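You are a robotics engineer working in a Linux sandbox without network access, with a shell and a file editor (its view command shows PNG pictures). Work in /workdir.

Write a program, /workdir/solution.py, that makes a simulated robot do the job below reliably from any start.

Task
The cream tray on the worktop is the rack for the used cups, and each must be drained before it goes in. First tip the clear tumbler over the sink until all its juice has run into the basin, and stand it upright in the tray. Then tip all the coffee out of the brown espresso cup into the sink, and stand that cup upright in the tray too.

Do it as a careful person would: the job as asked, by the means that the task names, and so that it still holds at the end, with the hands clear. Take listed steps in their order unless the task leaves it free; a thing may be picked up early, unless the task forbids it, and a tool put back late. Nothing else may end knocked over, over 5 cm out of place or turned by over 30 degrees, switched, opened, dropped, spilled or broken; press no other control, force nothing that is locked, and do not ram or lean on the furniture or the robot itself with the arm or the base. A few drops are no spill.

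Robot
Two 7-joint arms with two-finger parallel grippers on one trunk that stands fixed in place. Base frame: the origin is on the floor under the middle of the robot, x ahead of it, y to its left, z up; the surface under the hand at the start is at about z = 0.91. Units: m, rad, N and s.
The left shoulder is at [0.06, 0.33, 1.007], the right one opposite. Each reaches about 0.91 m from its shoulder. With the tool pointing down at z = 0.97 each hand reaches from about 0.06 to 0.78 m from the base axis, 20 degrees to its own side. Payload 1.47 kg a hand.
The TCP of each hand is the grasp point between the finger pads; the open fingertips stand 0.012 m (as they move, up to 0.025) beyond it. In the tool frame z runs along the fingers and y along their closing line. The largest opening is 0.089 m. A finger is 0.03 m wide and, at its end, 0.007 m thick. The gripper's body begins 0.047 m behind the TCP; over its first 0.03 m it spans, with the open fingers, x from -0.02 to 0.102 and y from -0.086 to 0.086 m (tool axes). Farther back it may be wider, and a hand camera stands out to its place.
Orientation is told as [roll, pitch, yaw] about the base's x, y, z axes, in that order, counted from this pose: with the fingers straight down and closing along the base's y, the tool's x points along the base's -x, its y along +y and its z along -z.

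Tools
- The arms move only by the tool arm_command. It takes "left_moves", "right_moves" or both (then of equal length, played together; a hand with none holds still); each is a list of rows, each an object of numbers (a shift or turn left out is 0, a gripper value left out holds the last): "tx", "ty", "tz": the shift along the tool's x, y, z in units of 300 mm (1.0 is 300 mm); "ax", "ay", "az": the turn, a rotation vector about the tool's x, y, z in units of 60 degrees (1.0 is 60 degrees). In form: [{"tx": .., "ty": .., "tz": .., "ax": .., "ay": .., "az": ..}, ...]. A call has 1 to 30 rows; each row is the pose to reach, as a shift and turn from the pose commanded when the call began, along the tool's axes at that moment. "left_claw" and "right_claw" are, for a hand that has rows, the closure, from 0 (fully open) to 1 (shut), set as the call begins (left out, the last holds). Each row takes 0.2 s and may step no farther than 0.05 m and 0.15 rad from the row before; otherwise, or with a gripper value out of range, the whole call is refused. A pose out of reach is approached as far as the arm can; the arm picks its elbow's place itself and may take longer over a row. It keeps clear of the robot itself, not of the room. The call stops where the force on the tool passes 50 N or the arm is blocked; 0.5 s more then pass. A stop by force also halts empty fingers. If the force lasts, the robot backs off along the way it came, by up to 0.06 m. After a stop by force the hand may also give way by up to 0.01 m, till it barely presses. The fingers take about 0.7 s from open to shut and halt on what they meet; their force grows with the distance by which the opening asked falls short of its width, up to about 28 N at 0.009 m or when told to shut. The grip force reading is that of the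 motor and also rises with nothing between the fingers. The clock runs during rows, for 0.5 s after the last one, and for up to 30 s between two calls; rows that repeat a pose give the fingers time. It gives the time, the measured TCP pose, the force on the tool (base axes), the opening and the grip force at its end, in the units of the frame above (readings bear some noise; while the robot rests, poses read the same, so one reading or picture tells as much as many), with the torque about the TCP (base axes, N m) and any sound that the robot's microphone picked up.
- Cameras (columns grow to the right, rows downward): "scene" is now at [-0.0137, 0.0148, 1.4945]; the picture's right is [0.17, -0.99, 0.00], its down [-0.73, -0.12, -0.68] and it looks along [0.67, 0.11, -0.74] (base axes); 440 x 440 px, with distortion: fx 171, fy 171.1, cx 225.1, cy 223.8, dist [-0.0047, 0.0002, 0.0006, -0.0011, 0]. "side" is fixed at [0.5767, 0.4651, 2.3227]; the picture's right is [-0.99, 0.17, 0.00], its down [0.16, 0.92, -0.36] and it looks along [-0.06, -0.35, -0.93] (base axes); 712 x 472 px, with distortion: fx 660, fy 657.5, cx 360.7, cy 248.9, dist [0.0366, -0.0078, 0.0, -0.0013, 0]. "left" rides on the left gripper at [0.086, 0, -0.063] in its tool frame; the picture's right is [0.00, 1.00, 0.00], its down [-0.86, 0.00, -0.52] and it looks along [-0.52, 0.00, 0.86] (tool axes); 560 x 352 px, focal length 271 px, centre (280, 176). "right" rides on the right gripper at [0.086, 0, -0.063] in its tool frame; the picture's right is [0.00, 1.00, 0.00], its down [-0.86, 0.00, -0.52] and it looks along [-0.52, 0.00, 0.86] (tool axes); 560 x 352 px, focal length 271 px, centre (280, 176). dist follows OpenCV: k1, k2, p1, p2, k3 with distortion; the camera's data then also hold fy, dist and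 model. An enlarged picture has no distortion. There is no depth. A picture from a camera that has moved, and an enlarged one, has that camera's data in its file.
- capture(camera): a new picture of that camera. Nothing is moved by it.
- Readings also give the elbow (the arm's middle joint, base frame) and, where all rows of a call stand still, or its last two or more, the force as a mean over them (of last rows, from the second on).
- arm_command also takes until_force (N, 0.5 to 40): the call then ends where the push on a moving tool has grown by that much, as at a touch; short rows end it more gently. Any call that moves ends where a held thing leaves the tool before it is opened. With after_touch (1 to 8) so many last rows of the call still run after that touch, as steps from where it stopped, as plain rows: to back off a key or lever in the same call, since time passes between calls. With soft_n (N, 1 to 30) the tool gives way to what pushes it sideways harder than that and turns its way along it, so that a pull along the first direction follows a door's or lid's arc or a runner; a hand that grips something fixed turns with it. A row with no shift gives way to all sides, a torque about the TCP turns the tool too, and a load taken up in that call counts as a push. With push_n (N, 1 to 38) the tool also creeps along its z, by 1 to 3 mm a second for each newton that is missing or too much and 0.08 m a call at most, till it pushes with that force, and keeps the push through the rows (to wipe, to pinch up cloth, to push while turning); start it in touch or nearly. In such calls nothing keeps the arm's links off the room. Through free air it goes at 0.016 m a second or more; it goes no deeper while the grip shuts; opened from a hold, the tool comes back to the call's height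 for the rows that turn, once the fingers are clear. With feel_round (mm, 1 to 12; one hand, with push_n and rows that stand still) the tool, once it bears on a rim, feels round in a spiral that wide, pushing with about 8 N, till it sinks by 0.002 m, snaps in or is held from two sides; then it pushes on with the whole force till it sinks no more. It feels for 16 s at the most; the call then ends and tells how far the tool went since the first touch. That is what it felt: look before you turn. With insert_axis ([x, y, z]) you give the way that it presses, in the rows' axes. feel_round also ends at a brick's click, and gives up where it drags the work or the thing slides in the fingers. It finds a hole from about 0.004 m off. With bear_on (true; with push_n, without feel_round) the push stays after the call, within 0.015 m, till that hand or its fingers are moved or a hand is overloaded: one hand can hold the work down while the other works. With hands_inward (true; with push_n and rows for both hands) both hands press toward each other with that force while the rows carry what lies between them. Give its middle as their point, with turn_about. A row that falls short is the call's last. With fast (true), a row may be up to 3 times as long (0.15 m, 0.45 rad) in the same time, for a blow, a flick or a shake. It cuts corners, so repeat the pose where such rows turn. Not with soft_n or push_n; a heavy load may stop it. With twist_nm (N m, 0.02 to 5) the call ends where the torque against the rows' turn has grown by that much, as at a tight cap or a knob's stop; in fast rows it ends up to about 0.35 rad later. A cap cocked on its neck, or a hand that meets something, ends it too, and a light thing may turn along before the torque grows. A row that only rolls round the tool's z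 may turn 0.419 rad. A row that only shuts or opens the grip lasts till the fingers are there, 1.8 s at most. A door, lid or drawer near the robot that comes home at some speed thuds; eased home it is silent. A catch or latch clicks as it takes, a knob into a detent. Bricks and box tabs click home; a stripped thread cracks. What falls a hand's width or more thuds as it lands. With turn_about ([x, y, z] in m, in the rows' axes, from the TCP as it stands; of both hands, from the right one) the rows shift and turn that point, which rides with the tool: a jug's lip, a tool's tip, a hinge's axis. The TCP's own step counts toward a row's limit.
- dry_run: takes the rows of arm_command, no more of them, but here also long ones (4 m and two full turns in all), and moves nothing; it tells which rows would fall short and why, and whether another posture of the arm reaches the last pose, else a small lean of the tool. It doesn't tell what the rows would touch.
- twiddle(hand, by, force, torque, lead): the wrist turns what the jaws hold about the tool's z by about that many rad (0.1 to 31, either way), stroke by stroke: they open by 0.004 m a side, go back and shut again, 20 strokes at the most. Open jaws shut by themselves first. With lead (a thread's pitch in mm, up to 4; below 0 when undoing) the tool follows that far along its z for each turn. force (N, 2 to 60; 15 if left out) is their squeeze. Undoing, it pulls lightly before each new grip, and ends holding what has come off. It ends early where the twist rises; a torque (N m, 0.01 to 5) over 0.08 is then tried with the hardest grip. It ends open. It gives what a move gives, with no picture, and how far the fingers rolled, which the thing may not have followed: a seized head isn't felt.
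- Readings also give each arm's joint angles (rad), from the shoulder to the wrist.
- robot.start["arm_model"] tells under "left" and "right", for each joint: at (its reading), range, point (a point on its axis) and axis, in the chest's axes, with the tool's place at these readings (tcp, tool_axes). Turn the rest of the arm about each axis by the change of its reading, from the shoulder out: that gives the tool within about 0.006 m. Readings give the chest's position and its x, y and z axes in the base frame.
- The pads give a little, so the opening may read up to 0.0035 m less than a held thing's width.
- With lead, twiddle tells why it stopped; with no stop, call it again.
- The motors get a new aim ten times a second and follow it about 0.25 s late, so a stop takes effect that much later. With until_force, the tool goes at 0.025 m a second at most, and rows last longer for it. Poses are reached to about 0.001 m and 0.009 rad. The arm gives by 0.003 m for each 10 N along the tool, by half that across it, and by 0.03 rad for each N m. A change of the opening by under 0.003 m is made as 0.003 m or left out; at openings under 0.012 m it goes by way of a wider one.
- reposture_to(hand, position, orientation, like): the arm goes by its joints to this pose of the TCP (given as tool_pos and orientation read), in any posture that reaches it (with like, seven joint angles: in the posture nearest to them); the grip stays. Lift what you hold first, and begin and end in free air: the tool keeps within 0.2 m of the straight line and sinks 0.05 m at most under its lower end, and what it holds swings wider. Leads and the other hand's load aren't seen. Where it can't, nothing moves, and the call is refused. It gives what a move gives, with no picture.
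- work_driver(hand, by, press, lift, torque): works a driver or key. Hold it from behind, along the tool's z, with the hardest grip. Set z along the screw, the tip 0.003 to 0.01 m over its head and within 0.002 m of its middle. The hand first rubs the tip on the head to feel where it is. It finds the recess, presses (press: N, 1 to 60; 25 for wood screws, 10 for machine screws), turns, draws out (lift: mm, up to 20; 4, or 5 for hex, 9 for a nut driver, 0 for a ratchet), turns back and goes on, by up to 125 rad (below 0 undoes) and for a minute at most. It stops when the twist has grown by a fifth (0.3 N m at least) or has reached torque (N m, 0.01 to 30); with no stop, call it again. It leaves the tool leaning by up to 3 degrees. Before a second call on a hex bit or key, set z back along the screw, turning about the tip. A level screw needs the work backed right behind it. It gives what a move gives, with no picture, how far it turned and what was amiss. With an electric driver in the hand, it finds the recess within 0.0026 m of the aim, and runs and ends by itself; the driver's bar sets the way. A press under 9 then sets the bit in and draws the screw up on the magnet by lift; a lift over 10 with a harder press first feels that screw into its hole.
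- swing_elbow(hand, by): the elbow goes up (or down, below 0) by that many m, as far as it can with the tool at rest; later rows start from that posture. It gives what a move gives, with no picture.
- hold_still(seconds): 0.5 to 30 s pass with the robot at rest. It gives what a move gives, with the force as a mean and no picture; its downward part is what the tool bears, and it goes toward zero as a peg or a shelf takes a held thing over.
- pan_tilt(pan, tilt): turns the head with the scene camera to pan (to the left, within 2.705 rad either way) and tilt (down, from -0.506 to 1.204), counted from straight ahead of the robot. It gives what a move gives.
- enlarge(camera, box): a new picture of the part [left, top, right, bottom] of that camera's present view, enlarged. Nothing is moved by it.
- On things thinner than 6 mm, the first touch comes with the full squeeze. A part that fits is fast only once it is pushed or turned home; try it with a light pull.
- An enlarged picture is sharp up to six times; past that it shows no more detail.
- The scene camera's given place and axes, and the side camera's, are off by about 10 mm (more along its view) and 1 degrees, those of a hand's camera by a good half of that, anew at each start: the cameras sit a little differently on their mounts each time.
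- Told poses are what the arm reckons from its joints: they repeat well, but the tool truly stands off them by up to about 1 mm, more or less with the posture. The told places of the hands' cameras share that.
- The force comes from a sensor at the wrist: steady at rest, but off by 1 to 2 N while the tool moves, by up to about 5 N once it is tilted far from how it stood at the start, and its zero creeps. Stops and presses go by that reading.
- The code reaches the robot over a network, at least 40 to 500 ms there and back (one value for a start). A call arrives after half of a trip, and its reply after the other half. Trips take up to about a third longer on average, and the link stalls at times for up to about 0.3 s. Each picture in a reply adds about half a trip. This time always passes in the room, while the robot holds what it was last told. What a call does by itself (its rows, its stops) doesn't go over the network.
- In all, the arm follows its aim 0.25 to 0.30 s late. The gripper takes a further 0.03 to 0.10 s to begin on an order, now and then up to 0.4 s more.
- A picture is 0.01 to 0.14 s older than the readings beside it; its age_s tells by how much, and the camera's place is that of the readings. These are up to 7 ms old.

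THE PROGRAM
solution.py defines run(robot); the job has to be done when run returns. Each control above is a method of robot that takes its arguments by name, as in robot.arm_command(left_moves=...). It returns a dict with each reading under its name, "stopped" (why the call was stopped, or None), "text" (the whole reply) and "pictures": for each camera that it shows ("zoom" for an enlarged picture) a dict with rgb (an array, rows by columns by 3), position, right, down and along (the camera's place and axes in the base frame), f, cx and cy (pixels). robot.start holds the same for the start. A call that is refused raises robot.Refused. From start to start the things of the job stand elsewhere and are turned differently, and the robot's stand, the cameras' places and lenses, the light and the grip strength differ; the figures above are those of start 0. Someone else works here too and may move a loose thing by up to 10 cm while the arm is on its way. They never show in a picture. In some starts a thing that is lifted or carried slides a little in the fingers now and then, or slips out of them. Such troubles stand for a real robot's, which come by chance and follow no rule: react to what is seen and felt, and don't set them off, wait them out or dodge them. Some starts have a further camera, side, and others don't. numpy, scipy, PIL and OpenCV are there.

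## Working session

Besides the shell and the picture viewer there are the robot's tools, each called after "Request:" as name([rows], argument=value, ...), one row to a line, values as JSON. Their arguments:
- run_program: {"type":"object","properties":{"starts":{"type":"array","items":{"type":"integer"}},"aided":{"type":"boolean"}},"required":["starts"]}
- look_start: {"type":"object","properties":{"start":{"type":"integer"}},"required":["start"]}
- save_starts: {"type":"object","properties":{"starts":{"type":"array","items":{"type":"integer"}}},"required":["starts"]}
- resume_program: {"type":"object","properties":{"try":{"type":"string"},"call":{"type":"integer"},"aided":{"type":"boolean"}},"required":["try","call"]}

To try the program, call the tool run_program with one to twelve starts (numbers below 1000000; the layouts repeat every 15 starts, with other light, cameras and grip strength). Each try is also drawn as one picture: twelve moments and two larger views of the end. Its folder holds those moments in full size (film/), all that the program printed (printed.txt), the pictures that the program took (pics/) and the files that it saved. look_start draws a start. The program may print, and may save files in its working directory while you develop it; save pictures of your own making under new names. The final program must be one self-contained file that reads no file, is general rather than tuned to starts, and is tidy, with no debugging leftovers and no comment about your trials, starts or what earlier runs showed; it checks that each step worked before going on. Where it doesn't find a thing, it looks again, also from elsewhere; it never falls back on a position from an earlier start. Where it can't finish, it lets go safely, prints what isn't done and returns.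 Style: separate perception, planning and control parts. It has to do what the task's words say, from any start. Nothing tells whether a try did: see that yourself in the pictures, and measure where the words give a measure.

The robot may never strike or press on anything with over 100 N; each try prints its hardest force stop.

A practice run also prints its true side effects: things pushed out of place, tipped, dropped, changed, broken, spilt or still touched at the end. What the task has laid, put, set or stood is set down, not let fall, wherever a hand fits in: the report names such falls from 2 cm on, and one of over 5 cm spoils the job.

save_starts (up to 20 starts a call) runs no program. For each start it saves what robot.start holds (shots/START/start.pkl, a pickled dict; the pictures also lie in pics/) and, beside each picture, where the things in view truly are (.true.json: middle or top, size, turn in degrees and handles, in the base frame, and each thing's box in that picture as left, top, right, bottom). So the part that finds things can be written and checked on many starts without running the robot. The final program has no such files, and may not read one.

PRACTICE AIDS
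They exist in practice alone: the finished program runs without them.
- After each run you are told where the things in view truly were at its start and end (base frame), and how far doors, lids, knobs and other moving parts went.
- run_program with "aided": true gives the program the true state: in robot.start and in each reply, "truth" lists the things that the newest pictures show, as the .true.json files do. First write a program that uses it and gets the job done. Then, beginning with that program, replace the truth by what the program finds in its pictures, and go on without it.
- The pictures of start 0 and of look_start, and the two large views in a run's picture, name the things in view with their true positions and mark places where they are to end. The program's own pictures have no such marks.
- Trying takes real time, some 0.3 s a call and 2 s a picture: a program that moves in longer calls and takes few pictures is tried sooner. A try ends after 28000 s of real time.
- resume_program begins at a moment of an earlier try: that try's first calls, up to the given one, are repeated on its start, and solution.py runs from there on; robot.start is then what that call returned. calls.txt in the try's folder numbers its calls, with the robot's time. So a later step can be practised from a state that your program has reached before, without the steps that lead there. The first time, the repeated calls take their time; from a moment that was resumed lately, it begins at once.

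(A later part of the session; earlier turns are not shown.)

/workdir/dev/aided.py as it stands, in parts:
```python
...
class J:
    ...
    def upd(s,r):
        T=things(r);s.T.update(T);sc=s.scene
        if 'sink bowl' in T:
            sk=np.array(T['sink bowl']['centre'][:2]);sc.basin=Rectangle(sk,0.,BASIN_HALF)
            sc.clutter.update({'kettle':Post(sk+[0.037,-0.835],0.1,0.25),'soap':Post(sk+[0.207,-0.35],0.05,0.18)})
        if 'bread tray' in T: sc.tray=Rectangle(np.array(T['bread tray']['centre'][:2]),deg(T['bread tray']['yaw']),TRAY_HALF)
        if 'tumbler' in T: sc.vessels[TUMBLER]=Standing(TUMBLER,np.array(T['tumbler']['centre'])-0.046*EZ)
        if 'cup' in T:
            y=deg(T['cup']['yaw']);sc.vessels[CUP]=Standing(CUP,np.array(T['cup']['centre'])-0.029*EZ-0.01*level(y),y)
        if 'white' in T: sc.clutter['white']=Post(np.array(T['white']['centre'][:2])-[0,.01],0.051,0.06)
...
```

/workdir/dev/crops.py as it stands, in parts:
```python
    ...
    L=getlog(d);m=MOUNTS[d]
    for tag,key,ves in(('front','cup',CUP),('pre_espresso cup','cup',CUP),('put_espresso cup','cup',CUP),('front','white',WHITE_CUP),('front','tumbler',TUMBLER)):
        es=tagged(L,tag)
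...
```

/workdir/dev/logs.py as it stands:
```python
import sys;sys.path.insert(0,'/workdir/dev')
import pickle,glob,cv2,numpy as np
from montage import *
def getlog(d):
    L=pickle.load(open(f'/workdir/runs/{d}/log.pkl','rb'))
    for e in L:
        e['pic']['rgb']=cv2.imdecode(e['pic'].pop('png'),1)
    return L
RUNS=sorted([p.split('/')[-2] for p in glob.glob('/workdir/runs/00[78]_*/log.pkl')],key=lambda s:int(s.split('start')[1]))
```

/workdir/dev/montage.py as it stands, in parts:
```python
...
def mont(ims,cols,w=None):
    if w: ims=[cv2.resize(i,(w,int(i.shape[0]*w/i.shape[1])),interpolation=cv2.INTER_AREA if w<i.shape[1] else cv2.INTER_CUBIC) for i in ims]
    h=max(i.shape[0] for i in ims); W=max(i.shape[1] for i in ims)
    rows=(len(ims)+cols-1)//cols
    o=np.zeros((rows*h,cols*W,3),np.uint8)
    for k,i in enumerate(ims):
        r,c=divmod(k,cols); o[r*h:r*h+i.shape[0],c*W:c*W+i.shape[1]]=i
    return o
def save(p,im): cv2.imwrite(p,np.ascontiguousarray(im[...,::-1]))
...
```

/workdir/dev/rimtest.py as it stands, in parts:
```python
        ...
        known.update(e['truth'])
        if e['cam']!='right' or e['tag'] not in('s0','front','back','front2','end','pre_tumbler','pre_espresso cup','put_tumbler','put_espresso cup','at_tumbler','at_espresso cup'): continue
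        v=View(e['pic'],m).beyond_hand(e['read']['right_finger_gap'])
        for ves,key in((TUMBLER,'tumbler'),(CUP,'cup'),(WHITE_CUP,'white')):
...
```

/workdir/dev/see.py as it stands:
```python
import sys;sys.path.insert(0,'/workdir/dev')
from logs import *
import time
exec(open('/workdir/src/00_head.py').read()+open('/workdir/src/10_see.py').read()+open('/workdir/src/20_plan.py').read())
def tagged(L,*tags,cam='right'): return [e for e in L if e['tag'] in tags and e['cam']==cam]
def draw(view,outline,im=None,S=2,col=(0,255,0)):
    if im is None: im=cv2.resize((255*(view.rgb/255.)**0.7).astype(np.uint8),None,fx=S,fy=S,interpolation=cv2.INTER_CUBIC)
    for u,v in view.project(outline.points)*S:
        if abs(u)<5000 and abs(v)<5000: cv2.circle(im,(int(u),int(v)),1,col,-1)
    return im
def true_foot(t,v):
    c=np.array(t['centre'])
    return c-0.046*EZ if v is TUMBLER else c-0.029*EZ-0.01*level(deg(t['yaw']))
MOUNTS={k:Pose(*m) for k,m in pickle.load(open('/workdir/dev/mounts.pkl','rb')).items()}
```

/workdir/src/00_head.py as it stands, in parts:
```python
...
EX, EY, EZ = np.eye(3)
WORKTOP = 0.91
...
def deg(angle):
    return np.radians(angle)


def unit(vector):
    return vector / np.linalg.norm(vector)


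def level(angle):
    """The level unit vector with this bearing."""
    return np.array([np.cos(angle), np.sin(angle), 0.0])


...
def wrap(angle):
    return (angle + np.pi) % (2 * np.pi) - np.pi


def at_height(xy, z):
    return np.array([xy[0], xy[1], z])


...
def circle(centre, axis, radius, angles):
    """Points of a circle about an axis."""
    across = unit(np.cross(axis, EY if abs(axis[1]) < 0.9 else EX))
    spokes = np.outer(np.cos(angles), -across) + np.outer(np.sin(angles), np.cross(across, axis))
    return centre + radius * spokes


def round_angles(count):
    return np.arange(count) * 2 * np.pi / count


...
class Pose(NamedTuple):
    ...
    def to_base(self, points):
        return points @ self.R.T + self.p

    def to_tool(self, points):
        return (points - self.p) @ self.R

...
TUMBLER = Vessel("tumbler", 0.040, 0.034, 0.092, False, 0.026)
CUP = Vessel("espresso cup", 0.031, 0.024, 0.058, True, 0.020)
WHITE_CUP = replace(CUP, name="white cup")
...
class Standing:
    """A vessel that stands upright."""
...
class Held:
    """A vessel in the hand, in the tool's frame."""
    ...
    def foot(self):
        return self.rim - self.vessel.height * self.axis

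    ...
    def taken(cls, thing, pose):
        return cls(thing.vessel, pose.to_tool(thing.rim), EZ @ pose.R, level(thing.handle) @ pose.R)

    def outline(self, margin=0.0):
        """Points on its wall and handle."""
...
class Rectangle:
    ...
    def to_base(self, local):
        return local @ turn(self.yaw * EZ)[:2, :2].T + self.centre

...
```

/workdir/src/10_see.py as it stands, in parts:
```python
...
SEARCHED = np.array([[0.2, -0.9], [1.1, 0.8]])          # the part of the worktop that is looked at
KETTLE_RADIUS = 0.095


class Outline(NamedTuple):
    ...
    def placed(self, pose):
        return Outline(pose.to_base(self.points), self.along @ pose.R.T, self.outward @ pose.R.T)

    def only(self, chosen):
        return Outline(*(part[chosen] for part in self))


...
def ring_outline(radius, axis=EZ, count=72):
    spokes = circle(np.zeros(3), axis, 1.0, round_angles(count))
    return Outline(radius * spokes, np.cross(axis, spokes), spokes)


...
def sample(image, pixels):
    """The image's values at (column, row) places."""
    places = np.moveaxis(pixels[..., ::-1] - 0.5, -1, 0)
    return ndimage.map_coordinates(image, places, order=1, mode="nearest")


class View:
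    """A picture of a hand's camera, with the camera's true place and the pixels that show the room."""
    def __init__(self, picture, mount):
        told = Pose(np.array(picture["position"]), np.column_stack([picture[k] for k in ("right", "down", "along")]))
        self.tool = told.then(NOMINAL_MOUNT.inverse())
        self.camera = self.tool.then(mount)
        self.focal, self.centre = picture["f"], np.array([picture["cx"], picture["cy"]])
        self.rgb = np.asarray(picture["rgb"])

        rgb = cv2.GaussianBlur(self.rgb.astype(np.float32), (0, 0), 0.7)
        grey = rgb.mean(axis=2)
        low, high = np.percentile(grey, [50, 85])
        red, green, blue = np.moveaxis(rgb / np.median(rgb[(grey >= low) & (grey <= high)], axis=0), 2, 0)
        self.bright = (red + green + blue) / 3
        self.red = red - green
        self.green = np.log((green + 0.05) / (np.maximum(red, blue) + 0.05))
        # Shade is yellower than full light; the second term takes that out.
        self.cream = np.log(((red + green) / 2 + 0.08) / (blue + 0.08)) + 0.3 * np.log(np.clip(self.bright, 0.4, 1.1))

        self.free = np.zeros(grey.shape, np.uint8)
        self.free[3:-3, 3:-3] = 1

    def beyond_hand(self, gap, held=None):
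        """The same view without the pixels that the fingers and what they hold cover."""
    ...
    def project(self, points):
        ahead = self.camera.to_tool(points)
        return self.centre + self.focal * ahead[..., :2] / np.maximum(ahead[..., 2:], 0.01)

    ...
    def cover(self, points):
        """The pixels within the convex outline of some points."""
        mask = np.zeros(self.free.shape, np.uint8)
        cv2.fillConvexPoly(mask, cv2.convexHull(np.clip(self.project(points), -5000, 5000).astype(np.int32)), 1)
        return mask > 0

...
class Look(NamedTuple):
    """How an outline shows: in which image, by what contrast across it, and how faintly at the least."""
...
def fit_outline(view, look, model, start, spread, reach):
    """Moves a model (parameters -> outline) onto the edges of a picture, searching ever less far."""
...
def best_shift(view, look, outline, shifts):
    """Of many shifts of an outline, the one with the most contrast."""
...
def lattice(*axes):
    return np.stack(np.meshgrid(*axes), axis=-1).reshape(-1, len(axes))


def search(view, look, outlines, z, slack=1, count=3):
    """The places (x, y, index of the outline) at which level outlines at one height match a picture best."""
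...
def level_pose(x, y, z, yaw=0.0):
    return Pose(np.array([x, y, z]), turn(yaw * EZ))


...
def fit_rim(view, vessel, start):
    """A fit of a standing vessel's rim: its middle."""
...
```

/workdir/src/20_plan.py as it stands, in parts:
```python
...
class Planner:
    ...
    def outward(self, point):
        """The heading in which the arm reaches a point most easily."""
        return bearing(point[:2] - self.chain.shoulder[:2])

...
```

View /workdir/view/fb.png

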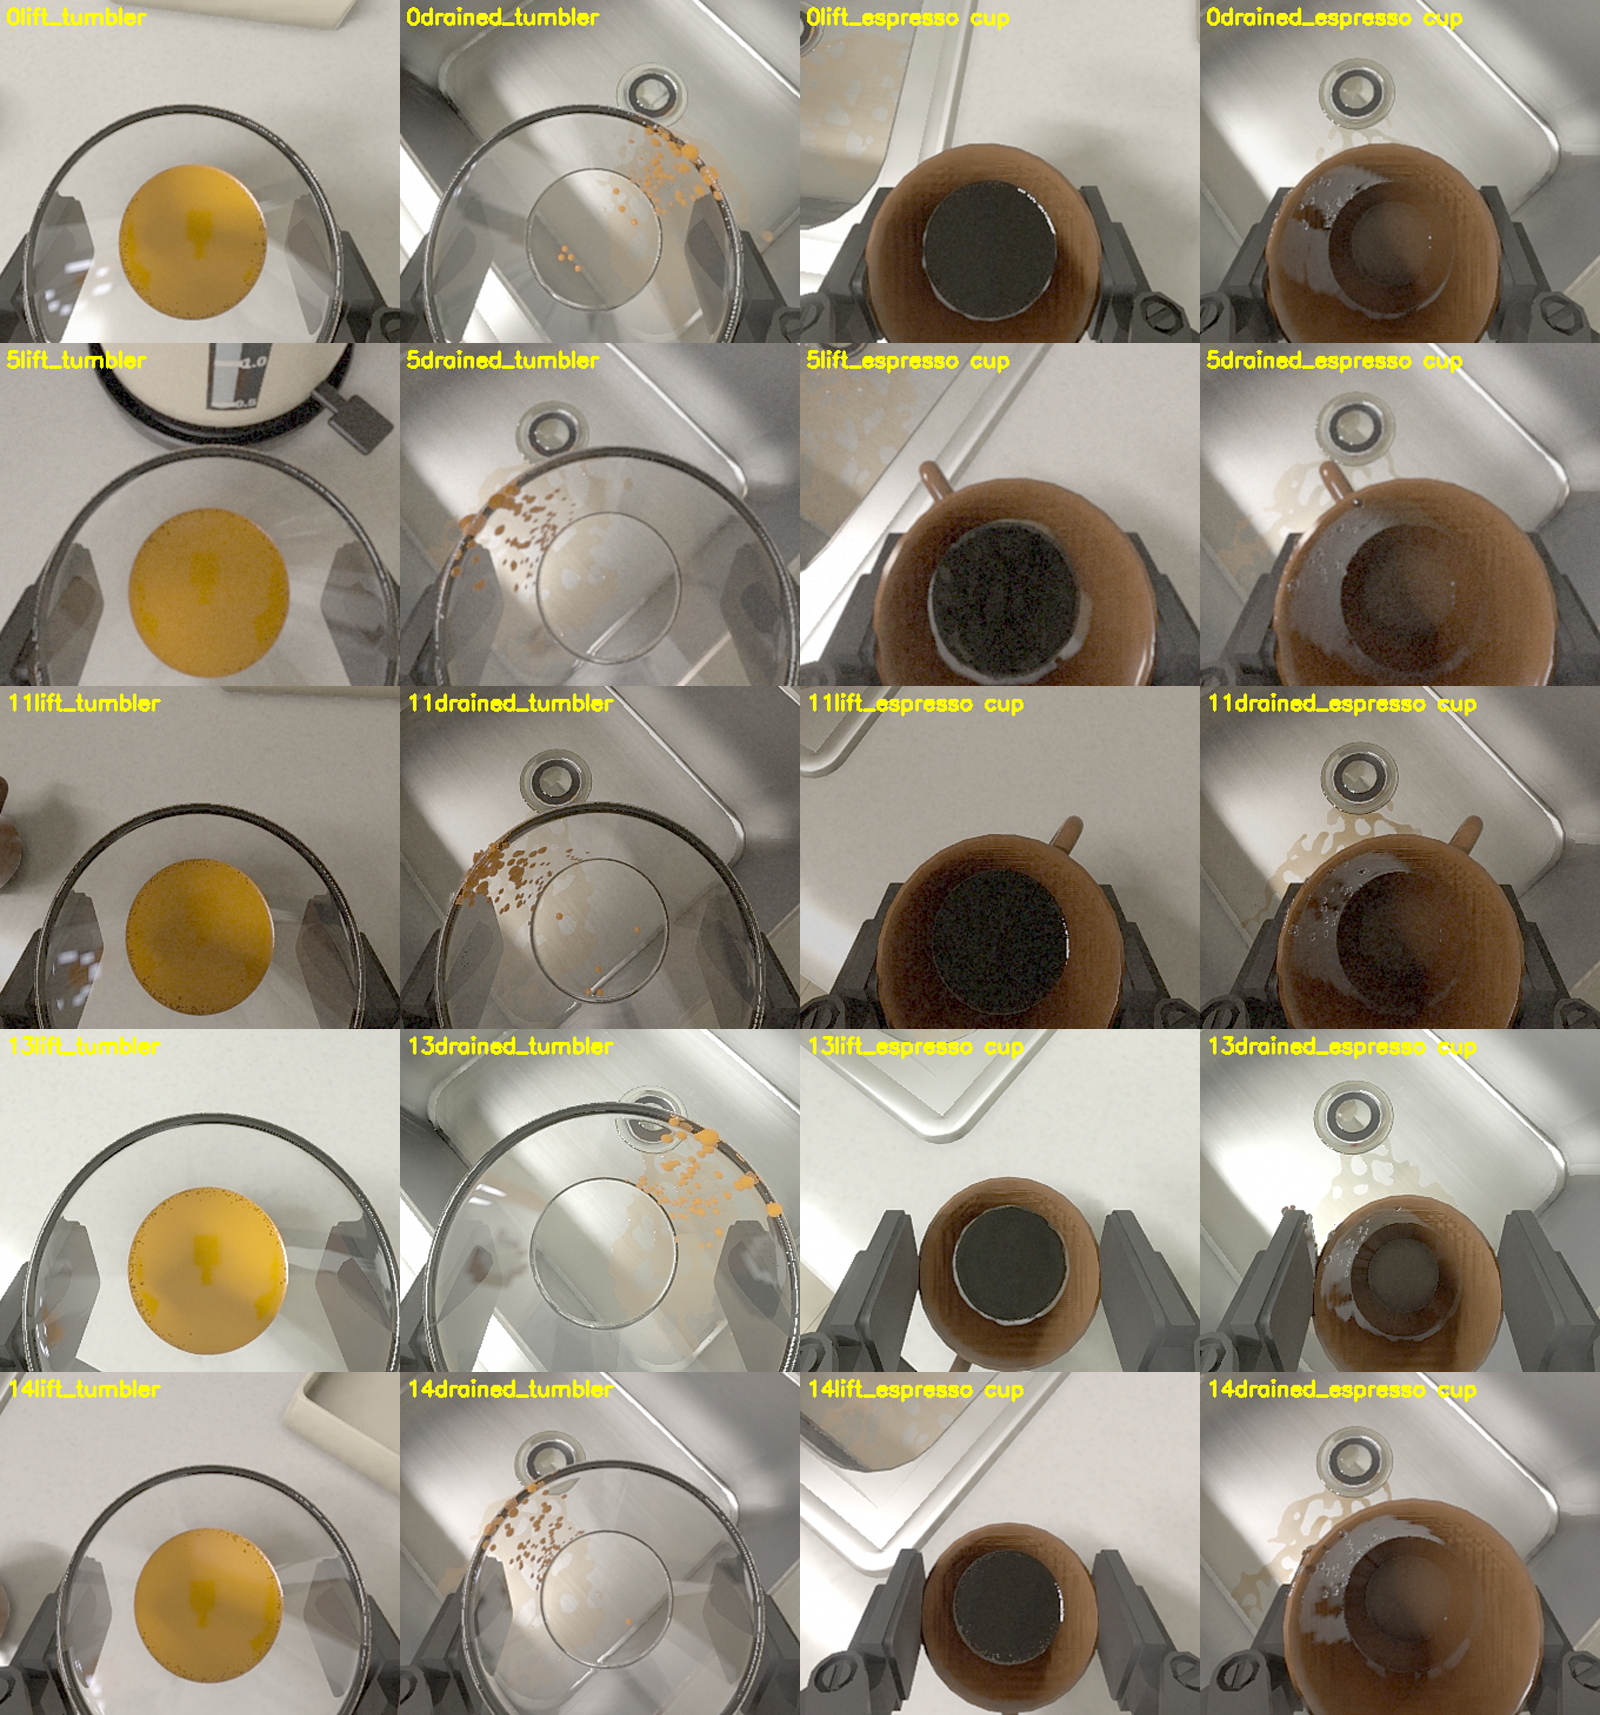

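```bash
cd /workdir && python - <<'EOF'
s=open('src/10_see.py').read()
s=s.replace("KETTLE_RADIUS = 0.095\n","""KETTLE_RADIUS = 0.085
# The middle line of a cup's handle: out from its axis, and up from its foot.
HANDLE_LINE = np.array([(0.036, 0.047), (0.040, 0.046), (0.044, 0.043), (0.047, 0.037), (0.046, 0.030), (0.042, 0.023)])
""")
s=s.replace("""        self.red = red - green
""","""        self.red = red - green
        self.warm = np.log((red + 0.03) / (green + 0.03))
""")
s+='''

def disc_values(view, image, centre, axis, radii):
    """An image's values on some rings about an axis, as far as they are in view."""
    pixels = view.project(np.vstack([circle(centre, axis, radius, round_angles(36)) for radius in radii]))
    return sample(image, pixels)[sample(view.free, pixels) > 0]


def find_handle(view, foot):
    """The bearing of the brown cup's handle. Where it shows nowhere, it is taken to be hidden."""
    body = Held(replace(CUP, has_handle=False), foot + CUP.height * EZ, EZ, EX)
    shows = view.free * ~view.cover(body.outline(0.002))
    brown = np.clip(view.warm / 0.3, 0, 1) * (view.bright < 0.6)
    angles = round_angles(120)
    pixels = view.project(np.array([[foot + out * level(angle) + up * EZ for out, up in HANDLE_LINE] for angle in angles]))
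    scores = np.sum(sample(shows, pixels) * (sample(brown, pixels) - 0.5), axis=1)
    return wrap(angles[ndimage.gaussian_filter1d(scores, 1.5, mode="wrap").argmax()])


def fit_held(view, held):
    """A fit of a held vessel's rim: its middle in the tool's frame."""
    if held.vessel is TUMBLER:
        look, radius = Look(view.bright, light_inside, 0.08), 0.0363
    else:
        look, radius = Look(view.warm, light_inside, 0.15), 0.0313
    ring = ring_outline(radius, held.axis)

    def model(rim):
        return ring.placed(Pose(rim, np.eye(3))).placed(view.tool)

    slides = lattice(np.arange(-0.024, 0.0241, 0.002), np.arange(-0.002, 0.0021, 0.002), np.arange(-0.05, 0.0161, 0.003))
    slides = slides @ np.array([np.cross(EY, held.axis), EY, held.axis])
    slide = best_shift(view, look._replace(width=0.0012), model(held.rim), slides @ view.tool.R.T) @ view.tool.R
    return fit_outline(view, look, model, held.rim + slide, [0.004, 0.002, 0.004], 0.002)


def fit_kettle(view, start):
    ring = ring_outline(KETTLE_RADIUS)
    ring = ring.only(ring.outward @ unit(at_height(view.camera.p[:2] - start, 0)) > 0.2)
    return fit_outline(view, Look(view.bright, dark_inside, 0.25),
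                       lambda at: ring.placed(level_pose(at[0], at[1], WORKTOP + 0.005)), start, [0.01, 0.01], 0.01)


def search_kettle(view):
    places = search(view, Look(view.bright, dark_inside, 0.25), [ring_outline(KETTLE_RADIUS)], WORKTOP + 0.005)
    return [np.array(place[:2]) for place in places]
'''
open('src/10_see.py','w').write(s)
EOF
cd dev && cat > t2.py <<'EOF'
from see import *
H=[];K=[];I=[];C=[];Q=[]
for d in RUNS:
    L=getlog(d);m=MOUNTS[d];sk=np.array(L[0]['truth']['sink bowl']['centre'][:2]);held={}
    for e in L:
        if e['cam']!='right': continue
        v0=View(e['pic'],m);v=v0.beyond_hand(e['read']['right_finger_gap']);tag=e['tag'];T=e['truth']
        if tag in('s0','front','back','front2','end','pre_tumbler','pre_espresso cup','put_espresso cup','at_espresso cup','put_tumbler'):
            for ves,key in((CUP,'cup'),(WHITE_CUP,'white'),(TUMBLER,'tumbler')):
              if key in T:
                f=fit_rim(v,ves,true_foot(T[key],ves)+ves.height*EZ)
                if f.seen>0.5 and f.support>0.7:
                    C.append((key,np.median(disc_values(v,v.bright,f.params,EZ,[.01,.02,.026])),np.percentile(disc_values(v,v.warm,f.params,EZ,[.01,.02,.026]),75)))
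                    if ves is CUP: H.append((d,tag,np.degrees(wrap(find_handle(v,f.params-ves.height*EZ)-deg(T[key]['yaw']))),f.seen))
            if tag in('s0','front','back','front2','end','pre_tumbler'):
                for s in search_kettle(v):
                    f=fit_kettle(v,s);K.append((d,tag,f.params-sk-[0.037,-0.835],f.seen,f.support))
        for ves,key in((CUP,'cup'),(TUMBLER,'tumbler')):
            if not tag.endswith(ves.name) or key not in T: continue
            k=tag.split('_')[0]
            if k=='at': held[ves]=Held.taken(Standing(ves,true_foot(T[key],ves),deg(T[key]['yaw'])),v.tool)
            if k in('shut','lift','over','drained','look','hover','down','back'):
                h=held[ves];t0=time.time();f=fit_held(v0,h);dt=time.time()-t0
                c=v.tool.to_tool(np.array(T[key]['centre']))
                if ves is CUP: c=c-0.01*(level(deg(T[key]['yaw']))@v.tool.R)
                rim=c+h.axis*ves.height/2
                h2=replace(h,rim=f.params);bot=v.tool.to_base(h2.foot+0.012*h.axis)
                w=disc_values(v0,v0.warm,bot,v.tool.R@h.axis,[.003,.007,.011]);b=disc_values(v0,v0.bright,bot,v.tool.R@h.axis,[.003,.007,.011])
                Q.append((key,k in('shut','lift','over','back'),np.median(w),np.median(b)))
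                I.append((d,tag,(rim-h.rim)@v.tool.R.T,(f.params-rim)@v.tool.R.T,f.seen,f.support,T[key]['tilt'],dt))
np.set_printoptions(precision=1,suppress=True)
print('handle err',np.percentile([abs(h[2]) for h in H],[50,90,100]),[(h[0],h[1],round(h[2]),round(h[3],2)) for h in H if abs(h[2])>6])
for key in('cup','white','tumbler'): print(key,np.round(np.percentile([c[1:] for c in C if c[0]==key],[0,5,50,95,100],axis=0).T,2).tolist())
T=[k for k in K if np.linalg.norm(k[2])<0.03 and k[3]>0.4];F=[k for k in K if np.linalg.norm(k[2])>=0.03 and k[3]>0.4]
print('kettle',len(T),np.percentile([k[2]*1e3 for k in T],[0,50,100],axis=0).T.tolist(),np.percentile([k[4] for k in T],[0,10,50]).tolist(),'false',[(k[0],k[1],k[2]*1e3,round(k[3],2),round(k[4],2)) for k in sorted(F,key=lambda k:-k[4])[:5]])
print('inhand',np.mean([i[7] for i in I]))
for n in('tumbler','cup'):
  J=[i for i in I if i[1].endswith(n)]
  print(n,np.percentile([i[3]*1e3 for i in J],[0,5,50,95,100],axis=0).T.round(1).tolist(),np.percentile([i[5] for i in J],[0,5,50]).tolist())
for i in I:
    if np.linalg.norm(i[3])>0.0035 or i[5]<0.7 or np.linalg.norm(i[2])>0.008: print(i[0],i[1],i[2]*1e3,i[3]*1e3,round(i[4],2),round(i[5],2),i[6])
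for key in('cup','tumbler'):
  for full in(True,False): print(key,full,np.round(np.percentile([q[2:] for q in Q if q[0]==key and q[1]==full],[0,5,50,95,100],axis=0).T,2).tolist())
EOF
python t2.py
```

```text
handle err [  1.  115.4 179. ] [('007_start0', 's0', -119, np.float64(1.0)), ('007_start0', 'at_espresso cup', -17, np.float64(0.65)), ('007_start1', 'front', 169, np.float64(1.0)), ('007_start1', 'back', 172, np.float64(0.79)), ('007_start1', 'front2', -104, np.float64(0.86)), ('007_start1', 'at_espresso cup', -56, np.float64(0.6)), ('007_start2', 's0', -178, np.float64(1.0)), ('007_start2', 'front', -82, np.float64(0.64)), ('007_start2', 'front2', -136, np.float64(0.63)), ('007_start2', 'at_espresso cup', -43, np.float64(0.6)), ('008_start3', 's0', 171, np.float64(1.0)), ('008_start3', 'front', -63, np.float64(0.88)), ('008_start3', 'at_espresso cup', -48, np.float64(0.68)), ('008_start5', 's0', -42, np.float64(1.0)), ('008_start5', 'back', 93, np.float64(0.79)), ('008_start6', 'at_espresso cup', -63, np.float64(0.54)), ('008_start7', 'front2', -179, np.float64(0.75)), ('008_start7', 'at_espresso cup', -104, np.float64(0.64)), ('008_start8', 's0', -60, np.float64(1.0)), ('008_start8', 'pre_tumbler', -63, np.float64(1.0)), ('008_start8', 'at_espresso cup', 126, np.float64(0.67)), ('008_start9', 'back', 141, np.float64(0.8)), ('008_start12', 's0', 67, np.float64(0.82)), ('008_start13', 's0', -152, np.float64(1.0)), ('008_start13', 'front', -107, np.float64(1.0)), ('008_start13', 'front2', -62, np.float64(0.58)), ('008_start13', 'at_espresso cup', -17, np.float64(0.54)), ('008_start13', 'front2', -53, np.float64(0.61)), ('008_start13', 'end', -166, np.float64(1.0)), ('008_start14', 's0', -172, np.float64(1.0)), ('008_start14', 'pre_tumbler', 26, np.float64(1.0)), ('008_start14',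 'front2', -88, np.float64(0.75)), ('008_start14', 'at_espresso cup', -28, np.float64(0.67)), ('008_start14', 'front2', -83, np.float64(0.79)), ('008_start14', 'at_espresso cup', -26, np.float64(0.68)), ('008_start14', 'front2', -82, np.float64(0.73)), ('008_start14', 'at_espresso cup', -28, np.float64(0.67))]
cup [[0.03, 0.04, 0.07, 0.13, 0.18], [0.43, 0.49, 0.57, 0.65, 0.68]]
white [[0.36, 0.41, 0.55, 0.72, 0.76], [-0.0, -0.0, 0.01, 0.02, 0.03]]
tumbler [[0.51, 0.53, 0.7, 0.92, 1.03], [0.02, 0.02, 0.43, 0.48, 0.5]]
kettle 97 [[-15.448818075680402, -4.343232873669299, 24.608574996274704], [-7.237622853548675, 9.758870415674359, 20.93716503886167]] [0.1935483870967742, 0.6645161290322581, 1.0] false [('008_start7', 's0', array([-176.7,  646. ]), np.float64(1.0), np.float64(0.68)), ('008_start3', 's0', array([-182.2,  640.3]), np.float64(1.0), np.float64(0.66)), ('008_start10', 's0', array([-172.9,  645.1]), np.float64(1.0), np.float64(0.65)), ('008_start11', 's0', array([-179.8,  643.8]), np.float64(0.97), np.float64(0.65)), ('008_start13', 'front', array([-182.7,  640.8]), np.float64(1.0), np.float64(0.62))]
inhand 0.04367231516446468
tumbler [[-5.6, -4.2, 0.1, 6.0, 15.1], [-3.5, -1.4, 0.1, 1.4, 8.3], [-43.8, -21.3, 0.1, 2.1, 5.4]] [0.4027777777777778, 0.5627472937663308, 0.9285714285714286]
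cup [[-21.3, -1.7, 0.2, 1.9, 4.3], [-2.4, -1.5, 0.1, 1.9, 58.4], [-8.2, -1.8, 0.4, 1.9, 78.5]] [0.0, 0.7785115303983229, 0.9347517730496454]
007_start0 look_tumbler [ 0.2  0.5 -0.4] [ 15.1   0.2 -43.8] 1.0 0.54 0
007_start0 hover_tumbler [ 0.3  0.2 -0.8] [-0.8 -0.3  4.3] 0.62 0.78 0
007_start0 down_tumbler [ 0.4  0.2 -0.6] [-0.8 -0.4  3.8] 0.62 0.76 0
007_start1 drained_tumbler [ 3.6  1.7 -0.3] [  6.6   8.3 -34.9] 1.0 0.42 3
007_start1 look_tumbler [ 1.9 -0.2 -1.2] [ 12.1   2.3 -33.5] 1.0 0.4 0
007_start1 hover_tumbler [ 2.6 -0.5 -1. ] [  8.7   1.4 -26.1] 0.93 0.46 0
008_start3 over_espresso cup [ 20.  -62.3 -66.6] [-21.3  58.4  78.5] 0.64 0.0 86
008_start5 hover_tumbler [ 0.2  1.  -0.6] [  8.8  -1.3 -25. ] 0.79 0.42 0
008_start5 hover_espresso cup [-0.3  0.  -0.6] [ 4.3  0.1 -8.2] 0.68 0.67 0
008_start5 down_espresso cup [-0.4  0.4 -0.8] [ 4.  -0.7 -7. ] 0.68 0.63 0
008_start6 drained_tumbler [3.6 4.5 1.3] [-3.4 -3.5 -0.8] 0.62 0.93 8
008_start6 look_tumbler [6.2 1.2 1. ] [-5.5 -0.7 -0. ] 0.61 0.86 8
008_start6 hover_tumbler [6.  2.  1.4] [-5.3 -1.4 -0.7] 0.61 0.89 8
008_start6 down_tumbler [5.  1.9 1.1] [-4.3 -1.4 -0.3] 0.61 0.89 7
008_start9 drained_tumbler [ 0.3 -0.4 -0.5] [  8.    6.4 -28.7] 0.79 0.54 0
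008_start10 drained_tumbler [ 4.3  4.1 -0.1] [-3.5 -2.8 -0.4] 0.6 0.86 9
008_start10 look_tumbler [6.6 0.4 0. ] [-5.6 -0.5  0.1] 0.6 0.86 9
008_start10 hover_tumbler [ 6.1  1.  -0.1] [-4.9 -1.2 -0. ] 0.6 0.91 8
008_start10 down_tumbler [ 6.   0.6 -0.5] [-5.3 -0.9  0.8] 0.6 0.93 8
008_start11 drained_tumbler [ 0.   1.  -0.6] [ 1.1  1.3 -2.8] 0.65 0.66 1
008_start12 hover_tumbler [ 1.2 -0.4 -0.9] [-0.9 -1.8 -6.7] 0.65 0.64 0
008_start12 down_tumbler [ 1.3  0.1 -0.9] [-2.9  1.   5.4] 0.6 0.81 0
008_start13 lift_espresso cup [  3.4  -0.1 -37.7] [-1.4  0.8 -0.7] 0.9 0.97 4
008_start13 back_espresso cup [  3.1   0.8 -38.2] [-1.1  0.  -0.3] 0.9 0.95 4
008_start13 over_espresso cup [ -3.7  -3.1 -34.4] [ 0.5 -0.5 -1.5] 0.76 0.96 1
008_start13 drained_espresso cup [ -2.7  -2.8 -35.3] [-0.5 -0.7 -0.9] 0.76 0.96 1
008_start13 look_espresso cup [ -3.7  -1.5 -35.4] [-0.7 -0.2 -1.3] 0.76 0.95 1
008_start13 hover_espresso cup [ -5.2  -0.9 -34. ] [-1.9 -2.4 -2.7] 0.71 1.0 6
008_start13 down_espresso cup [ -5.5  -1.1 -34.5] [-1.7 -2.4 -1.6] 0.71 0.96 6
008_start14 hover_tumbler [ 2.4 -0.9 -6.9] [ 3.5 -1.3 -0.6] 0.79 0.98 5
008_start14 down_tumbler [ 2.8 -0.7 -6.4] [ 3.1 -1.4 -1.1] 0.79 1.0 5
008_start14 lift_espresso cup [ -0.7  -0.  -27.3] [-0.7  0.8 -0.6] 0.93 1.0 1
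008_start14 back_espresso cup [ -0.4   0.1 -26.3] [-1.1  0.7 -1.6] 0.93 1.0 1
008_start14 lift_espresso cup [  0.9   3.8 -26.7] [-0.6 -1.6 -1.9] 1.0 0.93 6
008_start14 back_espresso cup [ -0.2   3.7 -27.5] [ 0.5 -1.5 -0.9] 1.0 0.94 6
008_start14 look_espresso cup [ 0.1  0.7 14. ] [-2.5  0.2  0.4] 0.65 0.89 6
008_start14 hover_espresso cup [ 0.8  0.  13.2] [-1.2 -0.1 -5.3] 0.71 0.59 6
008_start14 down_espresso cup [ 1.7  0.7 13.7] [-1.6 -0.6 -6.4] 0.71 0.61 6
cup True [[-0.01, 0.0, 0.05, 0.07, 0.08], [0.02, 0.03, 0.05, 0.1, 0.26]]
cup False [[0.11, 0.12, 0.19, 0.37, 0.45], [0.04, 0.05, 0.08, 0.19, 0.21]]
tumbler True [[0.43, 0.45, 0.48, 0.51, 0.55], [0.33, 0.34, 0.45, 0.74, 0.77]]
tumbler False [[-0.03, -0.02, 0.02, 0.05, 0.07], [0.46, 0.62, 1.06, 1.2, 1.38]]
```

```bash
cd /workdir/dev && cat > t3.py <<'EOF'
from see import *
ims=[]
for d,tag,ves,key in [('007_start0','look_tumbler',TUMBLER,'tumbler'),('007_start1','drained_tumbler',TUMBLER,'tumbler'),('008_start12','hover_tumbler',TUMBLER,'tumbler'),('008_start5','hover_espresso cup',CUP,'cup'),('008_start14','hover_espresso cup',CUP,'cup'),('008_start11','drained_tumbler',TUMBLER,'tumbler')]:
    L=getlog(d);m=MOUNTS[d];e=tagged(L,'at_'+ves.name)[-1];v=View(e['pic'],m)
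    h=Held.taken(Standing(ves,true_foot(e['truth'][key],ves),0.),v.tool)
    e=tagged(L,tag)[-1];v=View(e['pic'],m);f=fit_held(v,h)
    ims.append(draw(v,ring_outline(0.0363 if ves is TUMBLER else .0313,h.axis).placed(Pose(f.params,np.eye(3))).placed(v.tool))[150:,200:920])
save('/workdir/view/fb.png',mont(ims,3,w=600))
R=[]
for d in RUNS:
    L=getlog(d);m=MOUNTS[d];sk=np.array(L[0]['truth']['sink bowl']['centre'][:2])
    for e in tagged(L,'back','front'):
        v=View(e['pic'],m).beyond_hand(0.089);st=sk+[0.037,-0.835]
        ring=ring_outline(1.);ring=ring.only(ring.outward@unit(at_height(v.camera.p[:2]-st,0))>0.1)
        f=fit_outline(v,Look(v.bright,dark_inside,0.25),lambda at:ring._replace(points=ring.points*at[2]).placed(level_pose(at[0],at[1],WORKTOP+0.005)),[*st,0.09],[.05,.05,.05],0.02)
        R.append([*(f.params[:2]-st),f.params[2],f.seen,f.support])
print(np.round(np.percentile(R,[0,25,50,75,100],axis=0),3))
EOF
python t3.py
```

```text
[[-0.013  0.004  0.087  0.765  0.697]
 [-0.004  0.005  0.088  1.     0.919]
 [-0.003  0.007  0.088  1.     1.   ]
 [ 0.     0.009  0.088  1.     1.   ]
 [ 0.003  0.011  0.089  1.     1.   ]]
```

View /workdir/view/fb.png

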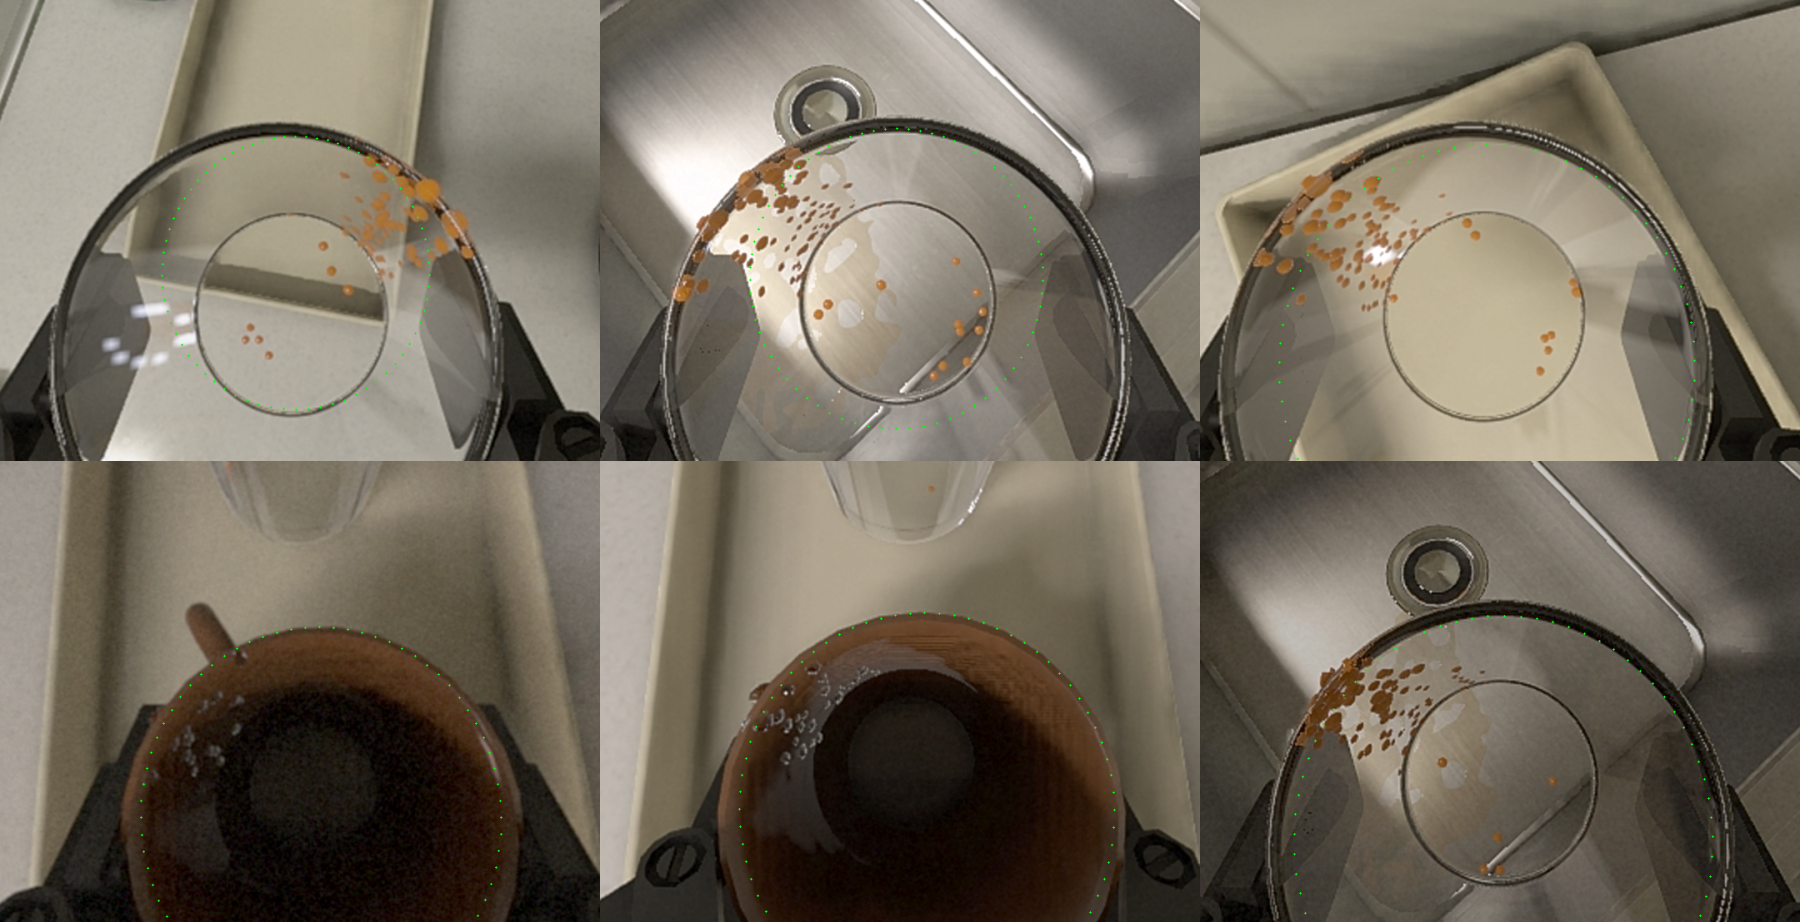

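```bash
cd /workdir && python - <<'EOF'
s=open('src/10_see.py').read()
a=s.index("def fit_held");b=s.index("def fit_kettle")
s=s[:a]+'''def fit_held(view, held):
    """A fit of a held vessel's rim: its middle in the tool's frame."""
    if held.vessel is TUMBLER:
        look, radius = Look(np.log(view.bright + 0.1), light_inside, 0.2), 0.0363
    else:
        look, radius = Look(view.warm, light_inside, 0.12), 0.0313
    ring = ring_outline(radius, held.axis)

    def fit_from(slide):
        return fit_outline(view, look, lambda rim: ring.placed(Pose(rim, np.eye(3))).placed(view.tool),
                           held.rim + slide, [0.005, 0.002, 0.005], 0.003)

    unmoved = fit_from(0.0)
    if unmoved.support > 0.85:
        return unmoved
    slides = lattice([0.0, -0.008, 0.008], np.arange(-0.048, 0.017, 0.008)) @ [np.cross(EY, held.axis), held.axis]
    return max([unmoved, *map(fit_from, slides)], key=lambda fit: fit.support)


'''+s[b:]
s=s.replace("KETTLE_RADIUS = 0.085","KETTLE_RADIUS = 0.088")
a=s.index("def find_handle");b=s.index("def fit_held")
s=s[:a]+'''def find_handle(view, foot):
    """The bearing of the brown cup's handle, or None where it does not show plainly."""
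    body = Held(replace(CUP, has_handle=False), foot + CUP.height * EZ, EZ, EX)
    shows = view.free * ~view.cover(body.outline(0.002))
    brown = np.clip(view.warm / 0.25, 0, 1) * (view.bright < 0.6)
    angles = round_angles(120)
    pixels = view.project(np.array([[foot + out * level(angle) + up * EZ for out, up in HANDLE_LINE] for angle in angles]))
    scores = ndimage.gaussian_filter1d(np.sum(sample(shows, pixels) * (sample(brown, pixels) - 0.4), axis=1), 1, mode="wrap")
    return wrap(angles[scores.argmax()]), scores.max()


'''+s[b:]
open('src/10_see.py','w').write(s)
t=open('dev/t2.py').read()
t=t.replace("H.append((d,tag,np.degrees(wrap(find_handle(v,f.params-ves.height*EZ)-deg(T[key]['yaw']))),f.seen))","hh=find_handle(v,f.params-ves.height*EZ);H.append((d,tag,np.degrees(wrap(hh[0]-deg(T[key]['yaw']))),hh[1]))")
t=t.replace("print('handle err'","print('pre',sorted(round(h[3],2) for h in H if h[1]=='pre_espresso cup'),'front',sorted(round(h[3],2) for h in H if h[1]=='front' and abs(h[2])<7));print('handle err'").replace("import *","import *\nnp.set_printoptions(legacy='1.25')")
open('dev/t2.py','w').write(t)
EOF
cd dev && python t2.py
```

```text
pre [0.71, 1.21, 1.24, 1.54, 1.61, 1.63, 1.63, 1.79, 1.9, 1.96, 1.97, 2.01, 2.06, 2.15, 2.29, 2.49, 2.52, 2.56] front [0.07, 0.2, 0.3, 0.41, 0.42, 0.83, 0.87, 0.87, 1.01, 1.05, 1.98, 2.24, 2.73]
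handle err [  1.   48.7 178. ] [('007_start0', 'at_espresso cup', -68, 0.0), ('007_start1', 'back', 166, 0.0), ('007_start1', 'at_espresso cup', -110, 0.0), ('007_start2', 'front', -88, 0.0), ('007_start2', 'at_espresso cup', -49, 0.0), ('008_start3', 'at_espresso cup', -108, 0.0), ('008_start5', 's0', -48, 0.0), ('008_start6', 'at_espresso cup', -111, 0.0), ('008_start7', 'at_espresso cup', -110, 0.0), ('008_start9', 's0', -6, 0.0), ('008_start13', 'front2', -68, 0.0), ('008_start13', 'at_espresso cup', -68, 0.0), ('008_start13', 'front2', -59, 0.0), ('008_start14', 's0', -178, 0.0), ('008_start14', 'at_espresso cup', -34, 0.0), ('008_start14', 'at_espresso cup', -32, 0.0), ('008_start14', 'at_espresso cup', -34, 0.0)]
cup [[0.03, 0.04, 0.07, 0.13, 0.18], [0.43, 0.49, 0.57, 0.65, 0.68]]
white [[0.36, 0.41, 0.55, 0.72, 0.76], [-0.0, -0.0, 0.01, 0.02, 0.03]]
tumbler [[0.51, 0.53, 0.7, 0.92, 1.03], [0.02, 0.02, 0.43, 0.48, 0.5]]
kettle 90 [[-12.913174152998828, -2.572309711134889, 23.09702787848903], [-5.593099713725347, 7.303895069275423, 18.58875279038852]] [0.22580645161290322, 0.7226918798665184, 1.0] false [('008_start13', 'front', array([-179.8,  643.7]), 1.0, 0.65), ('008_start8', 's0', array([-175.7,  645.2]), 1.0, 0.61), ('008_start10', 'front', array([-166.6,  648.2]), 1.0, 0.59), ('008_start13', 's0', array([-179.1,  647.7]), 1.0, 0.59), ('008_start7', 's0', array([-180.8,  649.8]), 1.0, 0.58)]
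inhand 0.11512259123981863
tumbler [[-5.6, -4.0, -0.2, 1.0, 3.5], [-3.3, -1.4, 0.0, 1.4, 1.5], [-1.7, -0.9, 0.4, 4.2, 4.7]] [0.8048780487804879, 0.8372093023255814, 0.9148936170212766]
cup [[-25.2, -1.8, 0.2, 1.8, 2.2], [-2.4, -1.5, 0.1, 1.9, 50.2], [-3.0, -1.5, 0.5, 1.9, 89.9]] [0.1891891891891892, 0.8667295597484277, 0.9555555555555556]
007_start2 over_tumbler [-0.1  0.6 -0.3] [-0.8 -0.7  4.6] 0.6 0.88 0
007_start2 look_tumbler [0.5 0.5 0.1] [-1.3 -0.4  4.2] 0.61 0.86 1
007_start2 hover_tumbler [-0.1  0.6 -0.5] [-0.7 -0.7  4.7] 0.61 0.89 0
007_start2 down_tumbler [0.  1.7 0.3] [-0.7 -1.8  3.9] 0.61 0.89 0
008_start3 shut_tumbler [ 0.2 -0.2 -0.2] [-1.2 -0.   3.9] 0.65 0.85 0
008_start3 hover_tumbler [ 3.3  1.6 -0.3] [-2.5 -1.1  3.1] 0.68 0.9 2
008_start3 over_espresso cup [ 20.  -62.3 -66.6] [-25.2  50.2  89.9] 0.51 0.19 86
008_start5 lift_tumbler [ 0.5  0.3 -1.2] [-0.8  1.   4.4] 0.57 0.85 0
008_start5 look_tumbler [ 0.6  0.7 -1.2] [-1.4  0.6  4.4] 0.57 0.8 1
008_start6 drained_tumbler [3.6 4.5 1.3] [-3.3 -3.3 -0.9] 0.62 0.96 8
008_start6 look_tumbler [6.2 1.2 1. ] [-5.6 -0.8  0.4] 0.6 0.91 8
008_start6 hover_tumbler [6.  2.  1.4] [-5.1 -1.4 -0.8] 0.62 0.91 8
008_start6 down_tumbler [5.  1.9 1.1] [-4.2 -1.3 -0.5] 0.62 0.93 7
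008_start7 hover_tumbler [ 2.6 -0.4 -1.9] [-1.8 -0.1  4.5] 0.68 0.86 2
008_start9 shut_tumbler [-0.1 -0.  -0.2] [-1.  -0.1  4.2] 0.57 0.85 0
008_start10 drained_tumbler [ 4.3  4.1 -0.1] [-3.4 -2.9 -0.2] 0.6 0.84 9
008_start10 look_tumbler [6.6 0.4 0. ] [-5.3 -0.5 -0.2] 0.6 0.86 9
008_start10 hover_tumbler [ 6.1  1.  -0.1] [-4.8 -1.2  0.2] 0.6 0.91 8
008_start10 down_tumbler [ 6.   0.6 -0.5] [-4.9 -0.7  0.6] 0.6 0.88 8
008_start13 lift_espresso cup [  3.4  -0.1 -37.7] [-1.2  1.  -1.3] 0.93 0.97 4
008_start13 back_espresso cup [  3.1   0.8 -38.2] [-1.   0.2 -0.6] 0.93 0.97 4
008_start13 over_espresso cup [ -3.7  -3.1 -34.4] [ 0.5 -0.5 -1.5] 0.76 1.0 1
008_start13 drained_espresso cup [ -2.7  -2.8 -35.3] [-0.6 -0.7 -0.8] 0.76 1.0 1
008_start13 look_espresso cup [ -3.7  -1.5 -35.4] [-0.4 -0.1 -2.5] 0.76 1.0 1
008_start13 hover_espresso cup [ -5.2  -0.9 -34. ] [-1.8 -2.4 -3. ] 0.71 1.0 6
008_start13 down_espresso cup [ -5.5  -1.1 -34.5] [-1.7 -2.3 -1.9] 0.71 0.98 6
008_start14 shut_tumbler [ 0.2 -0.5 -1.2] [-1.5 -0.1  4.1] 0.65 0.87 0
008_start14 over_tumbler [ 1.4 -0.3 -1.6] [-1.3  0.   3.8] 0.68 0.86 1
008_start14 drained_tumbler [ 2.8  1.4 -3.5] [-1.2  0.2  3.3] 0.71 0.86 1
008_start14 hover_tumbler [ 2.4 -0.9 -6.9] [ 3.5 -1.3 -0.4] 0.79 0.96 5
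008_start14 lift_espresso cup [ -0.7  -0.  -27.3] [-0.7  0.8 -0.7] 0.93 1.0 1
008_start14 back_espresso cup [ -0.4   0.1 -26.3] [-1.   0.7 -1.9] 0.93 1.0 1
008_start14 lift_espresso cup [  0.9   3.8 -26.7] [-0.6 -1.6 -1.9] 1.0 0.94 6
008_start14 back_espresso cup [ -0.2   3.7 -27.5] [ 0.5 -1.5 -1. ] 1.0 0.94 6
008_start14 look_espresso cup [ 0.1  0.7 14. ] [-2.5  0.2  0.5] 0.65 0.94 6
008_start14 hover_espresso cup [ 0.8  0.  13.2] [-2.8  1.5  1.2] 0.65 0.91 6
008_start14 down_espresso cup [ 1.7  0.7 13.7] [-3.6  0.8  0.7] 0.65 0.89 6
cup True [[-0.01, 0.0, 0.05, 0.07, 0.08], [0.02, 0.03, 0.05, 0.1, 0.2]]
cup False [[0.11, 0.12, 0.19, 0.37, 0.45], [0.04, 0.05, 0.08, 0.19, 0.21]]
tumbler True [[0.43, 0.45, 0.48, 0.52, 0.55], [0.33, 0.34, 0.46, 0.74, 0.77]]
tumbler False [[-0.04, -0.02, 0.02, 0.05, 0.07], [0.46, 0.62, 1.06, 1.18, 1.31]]
```

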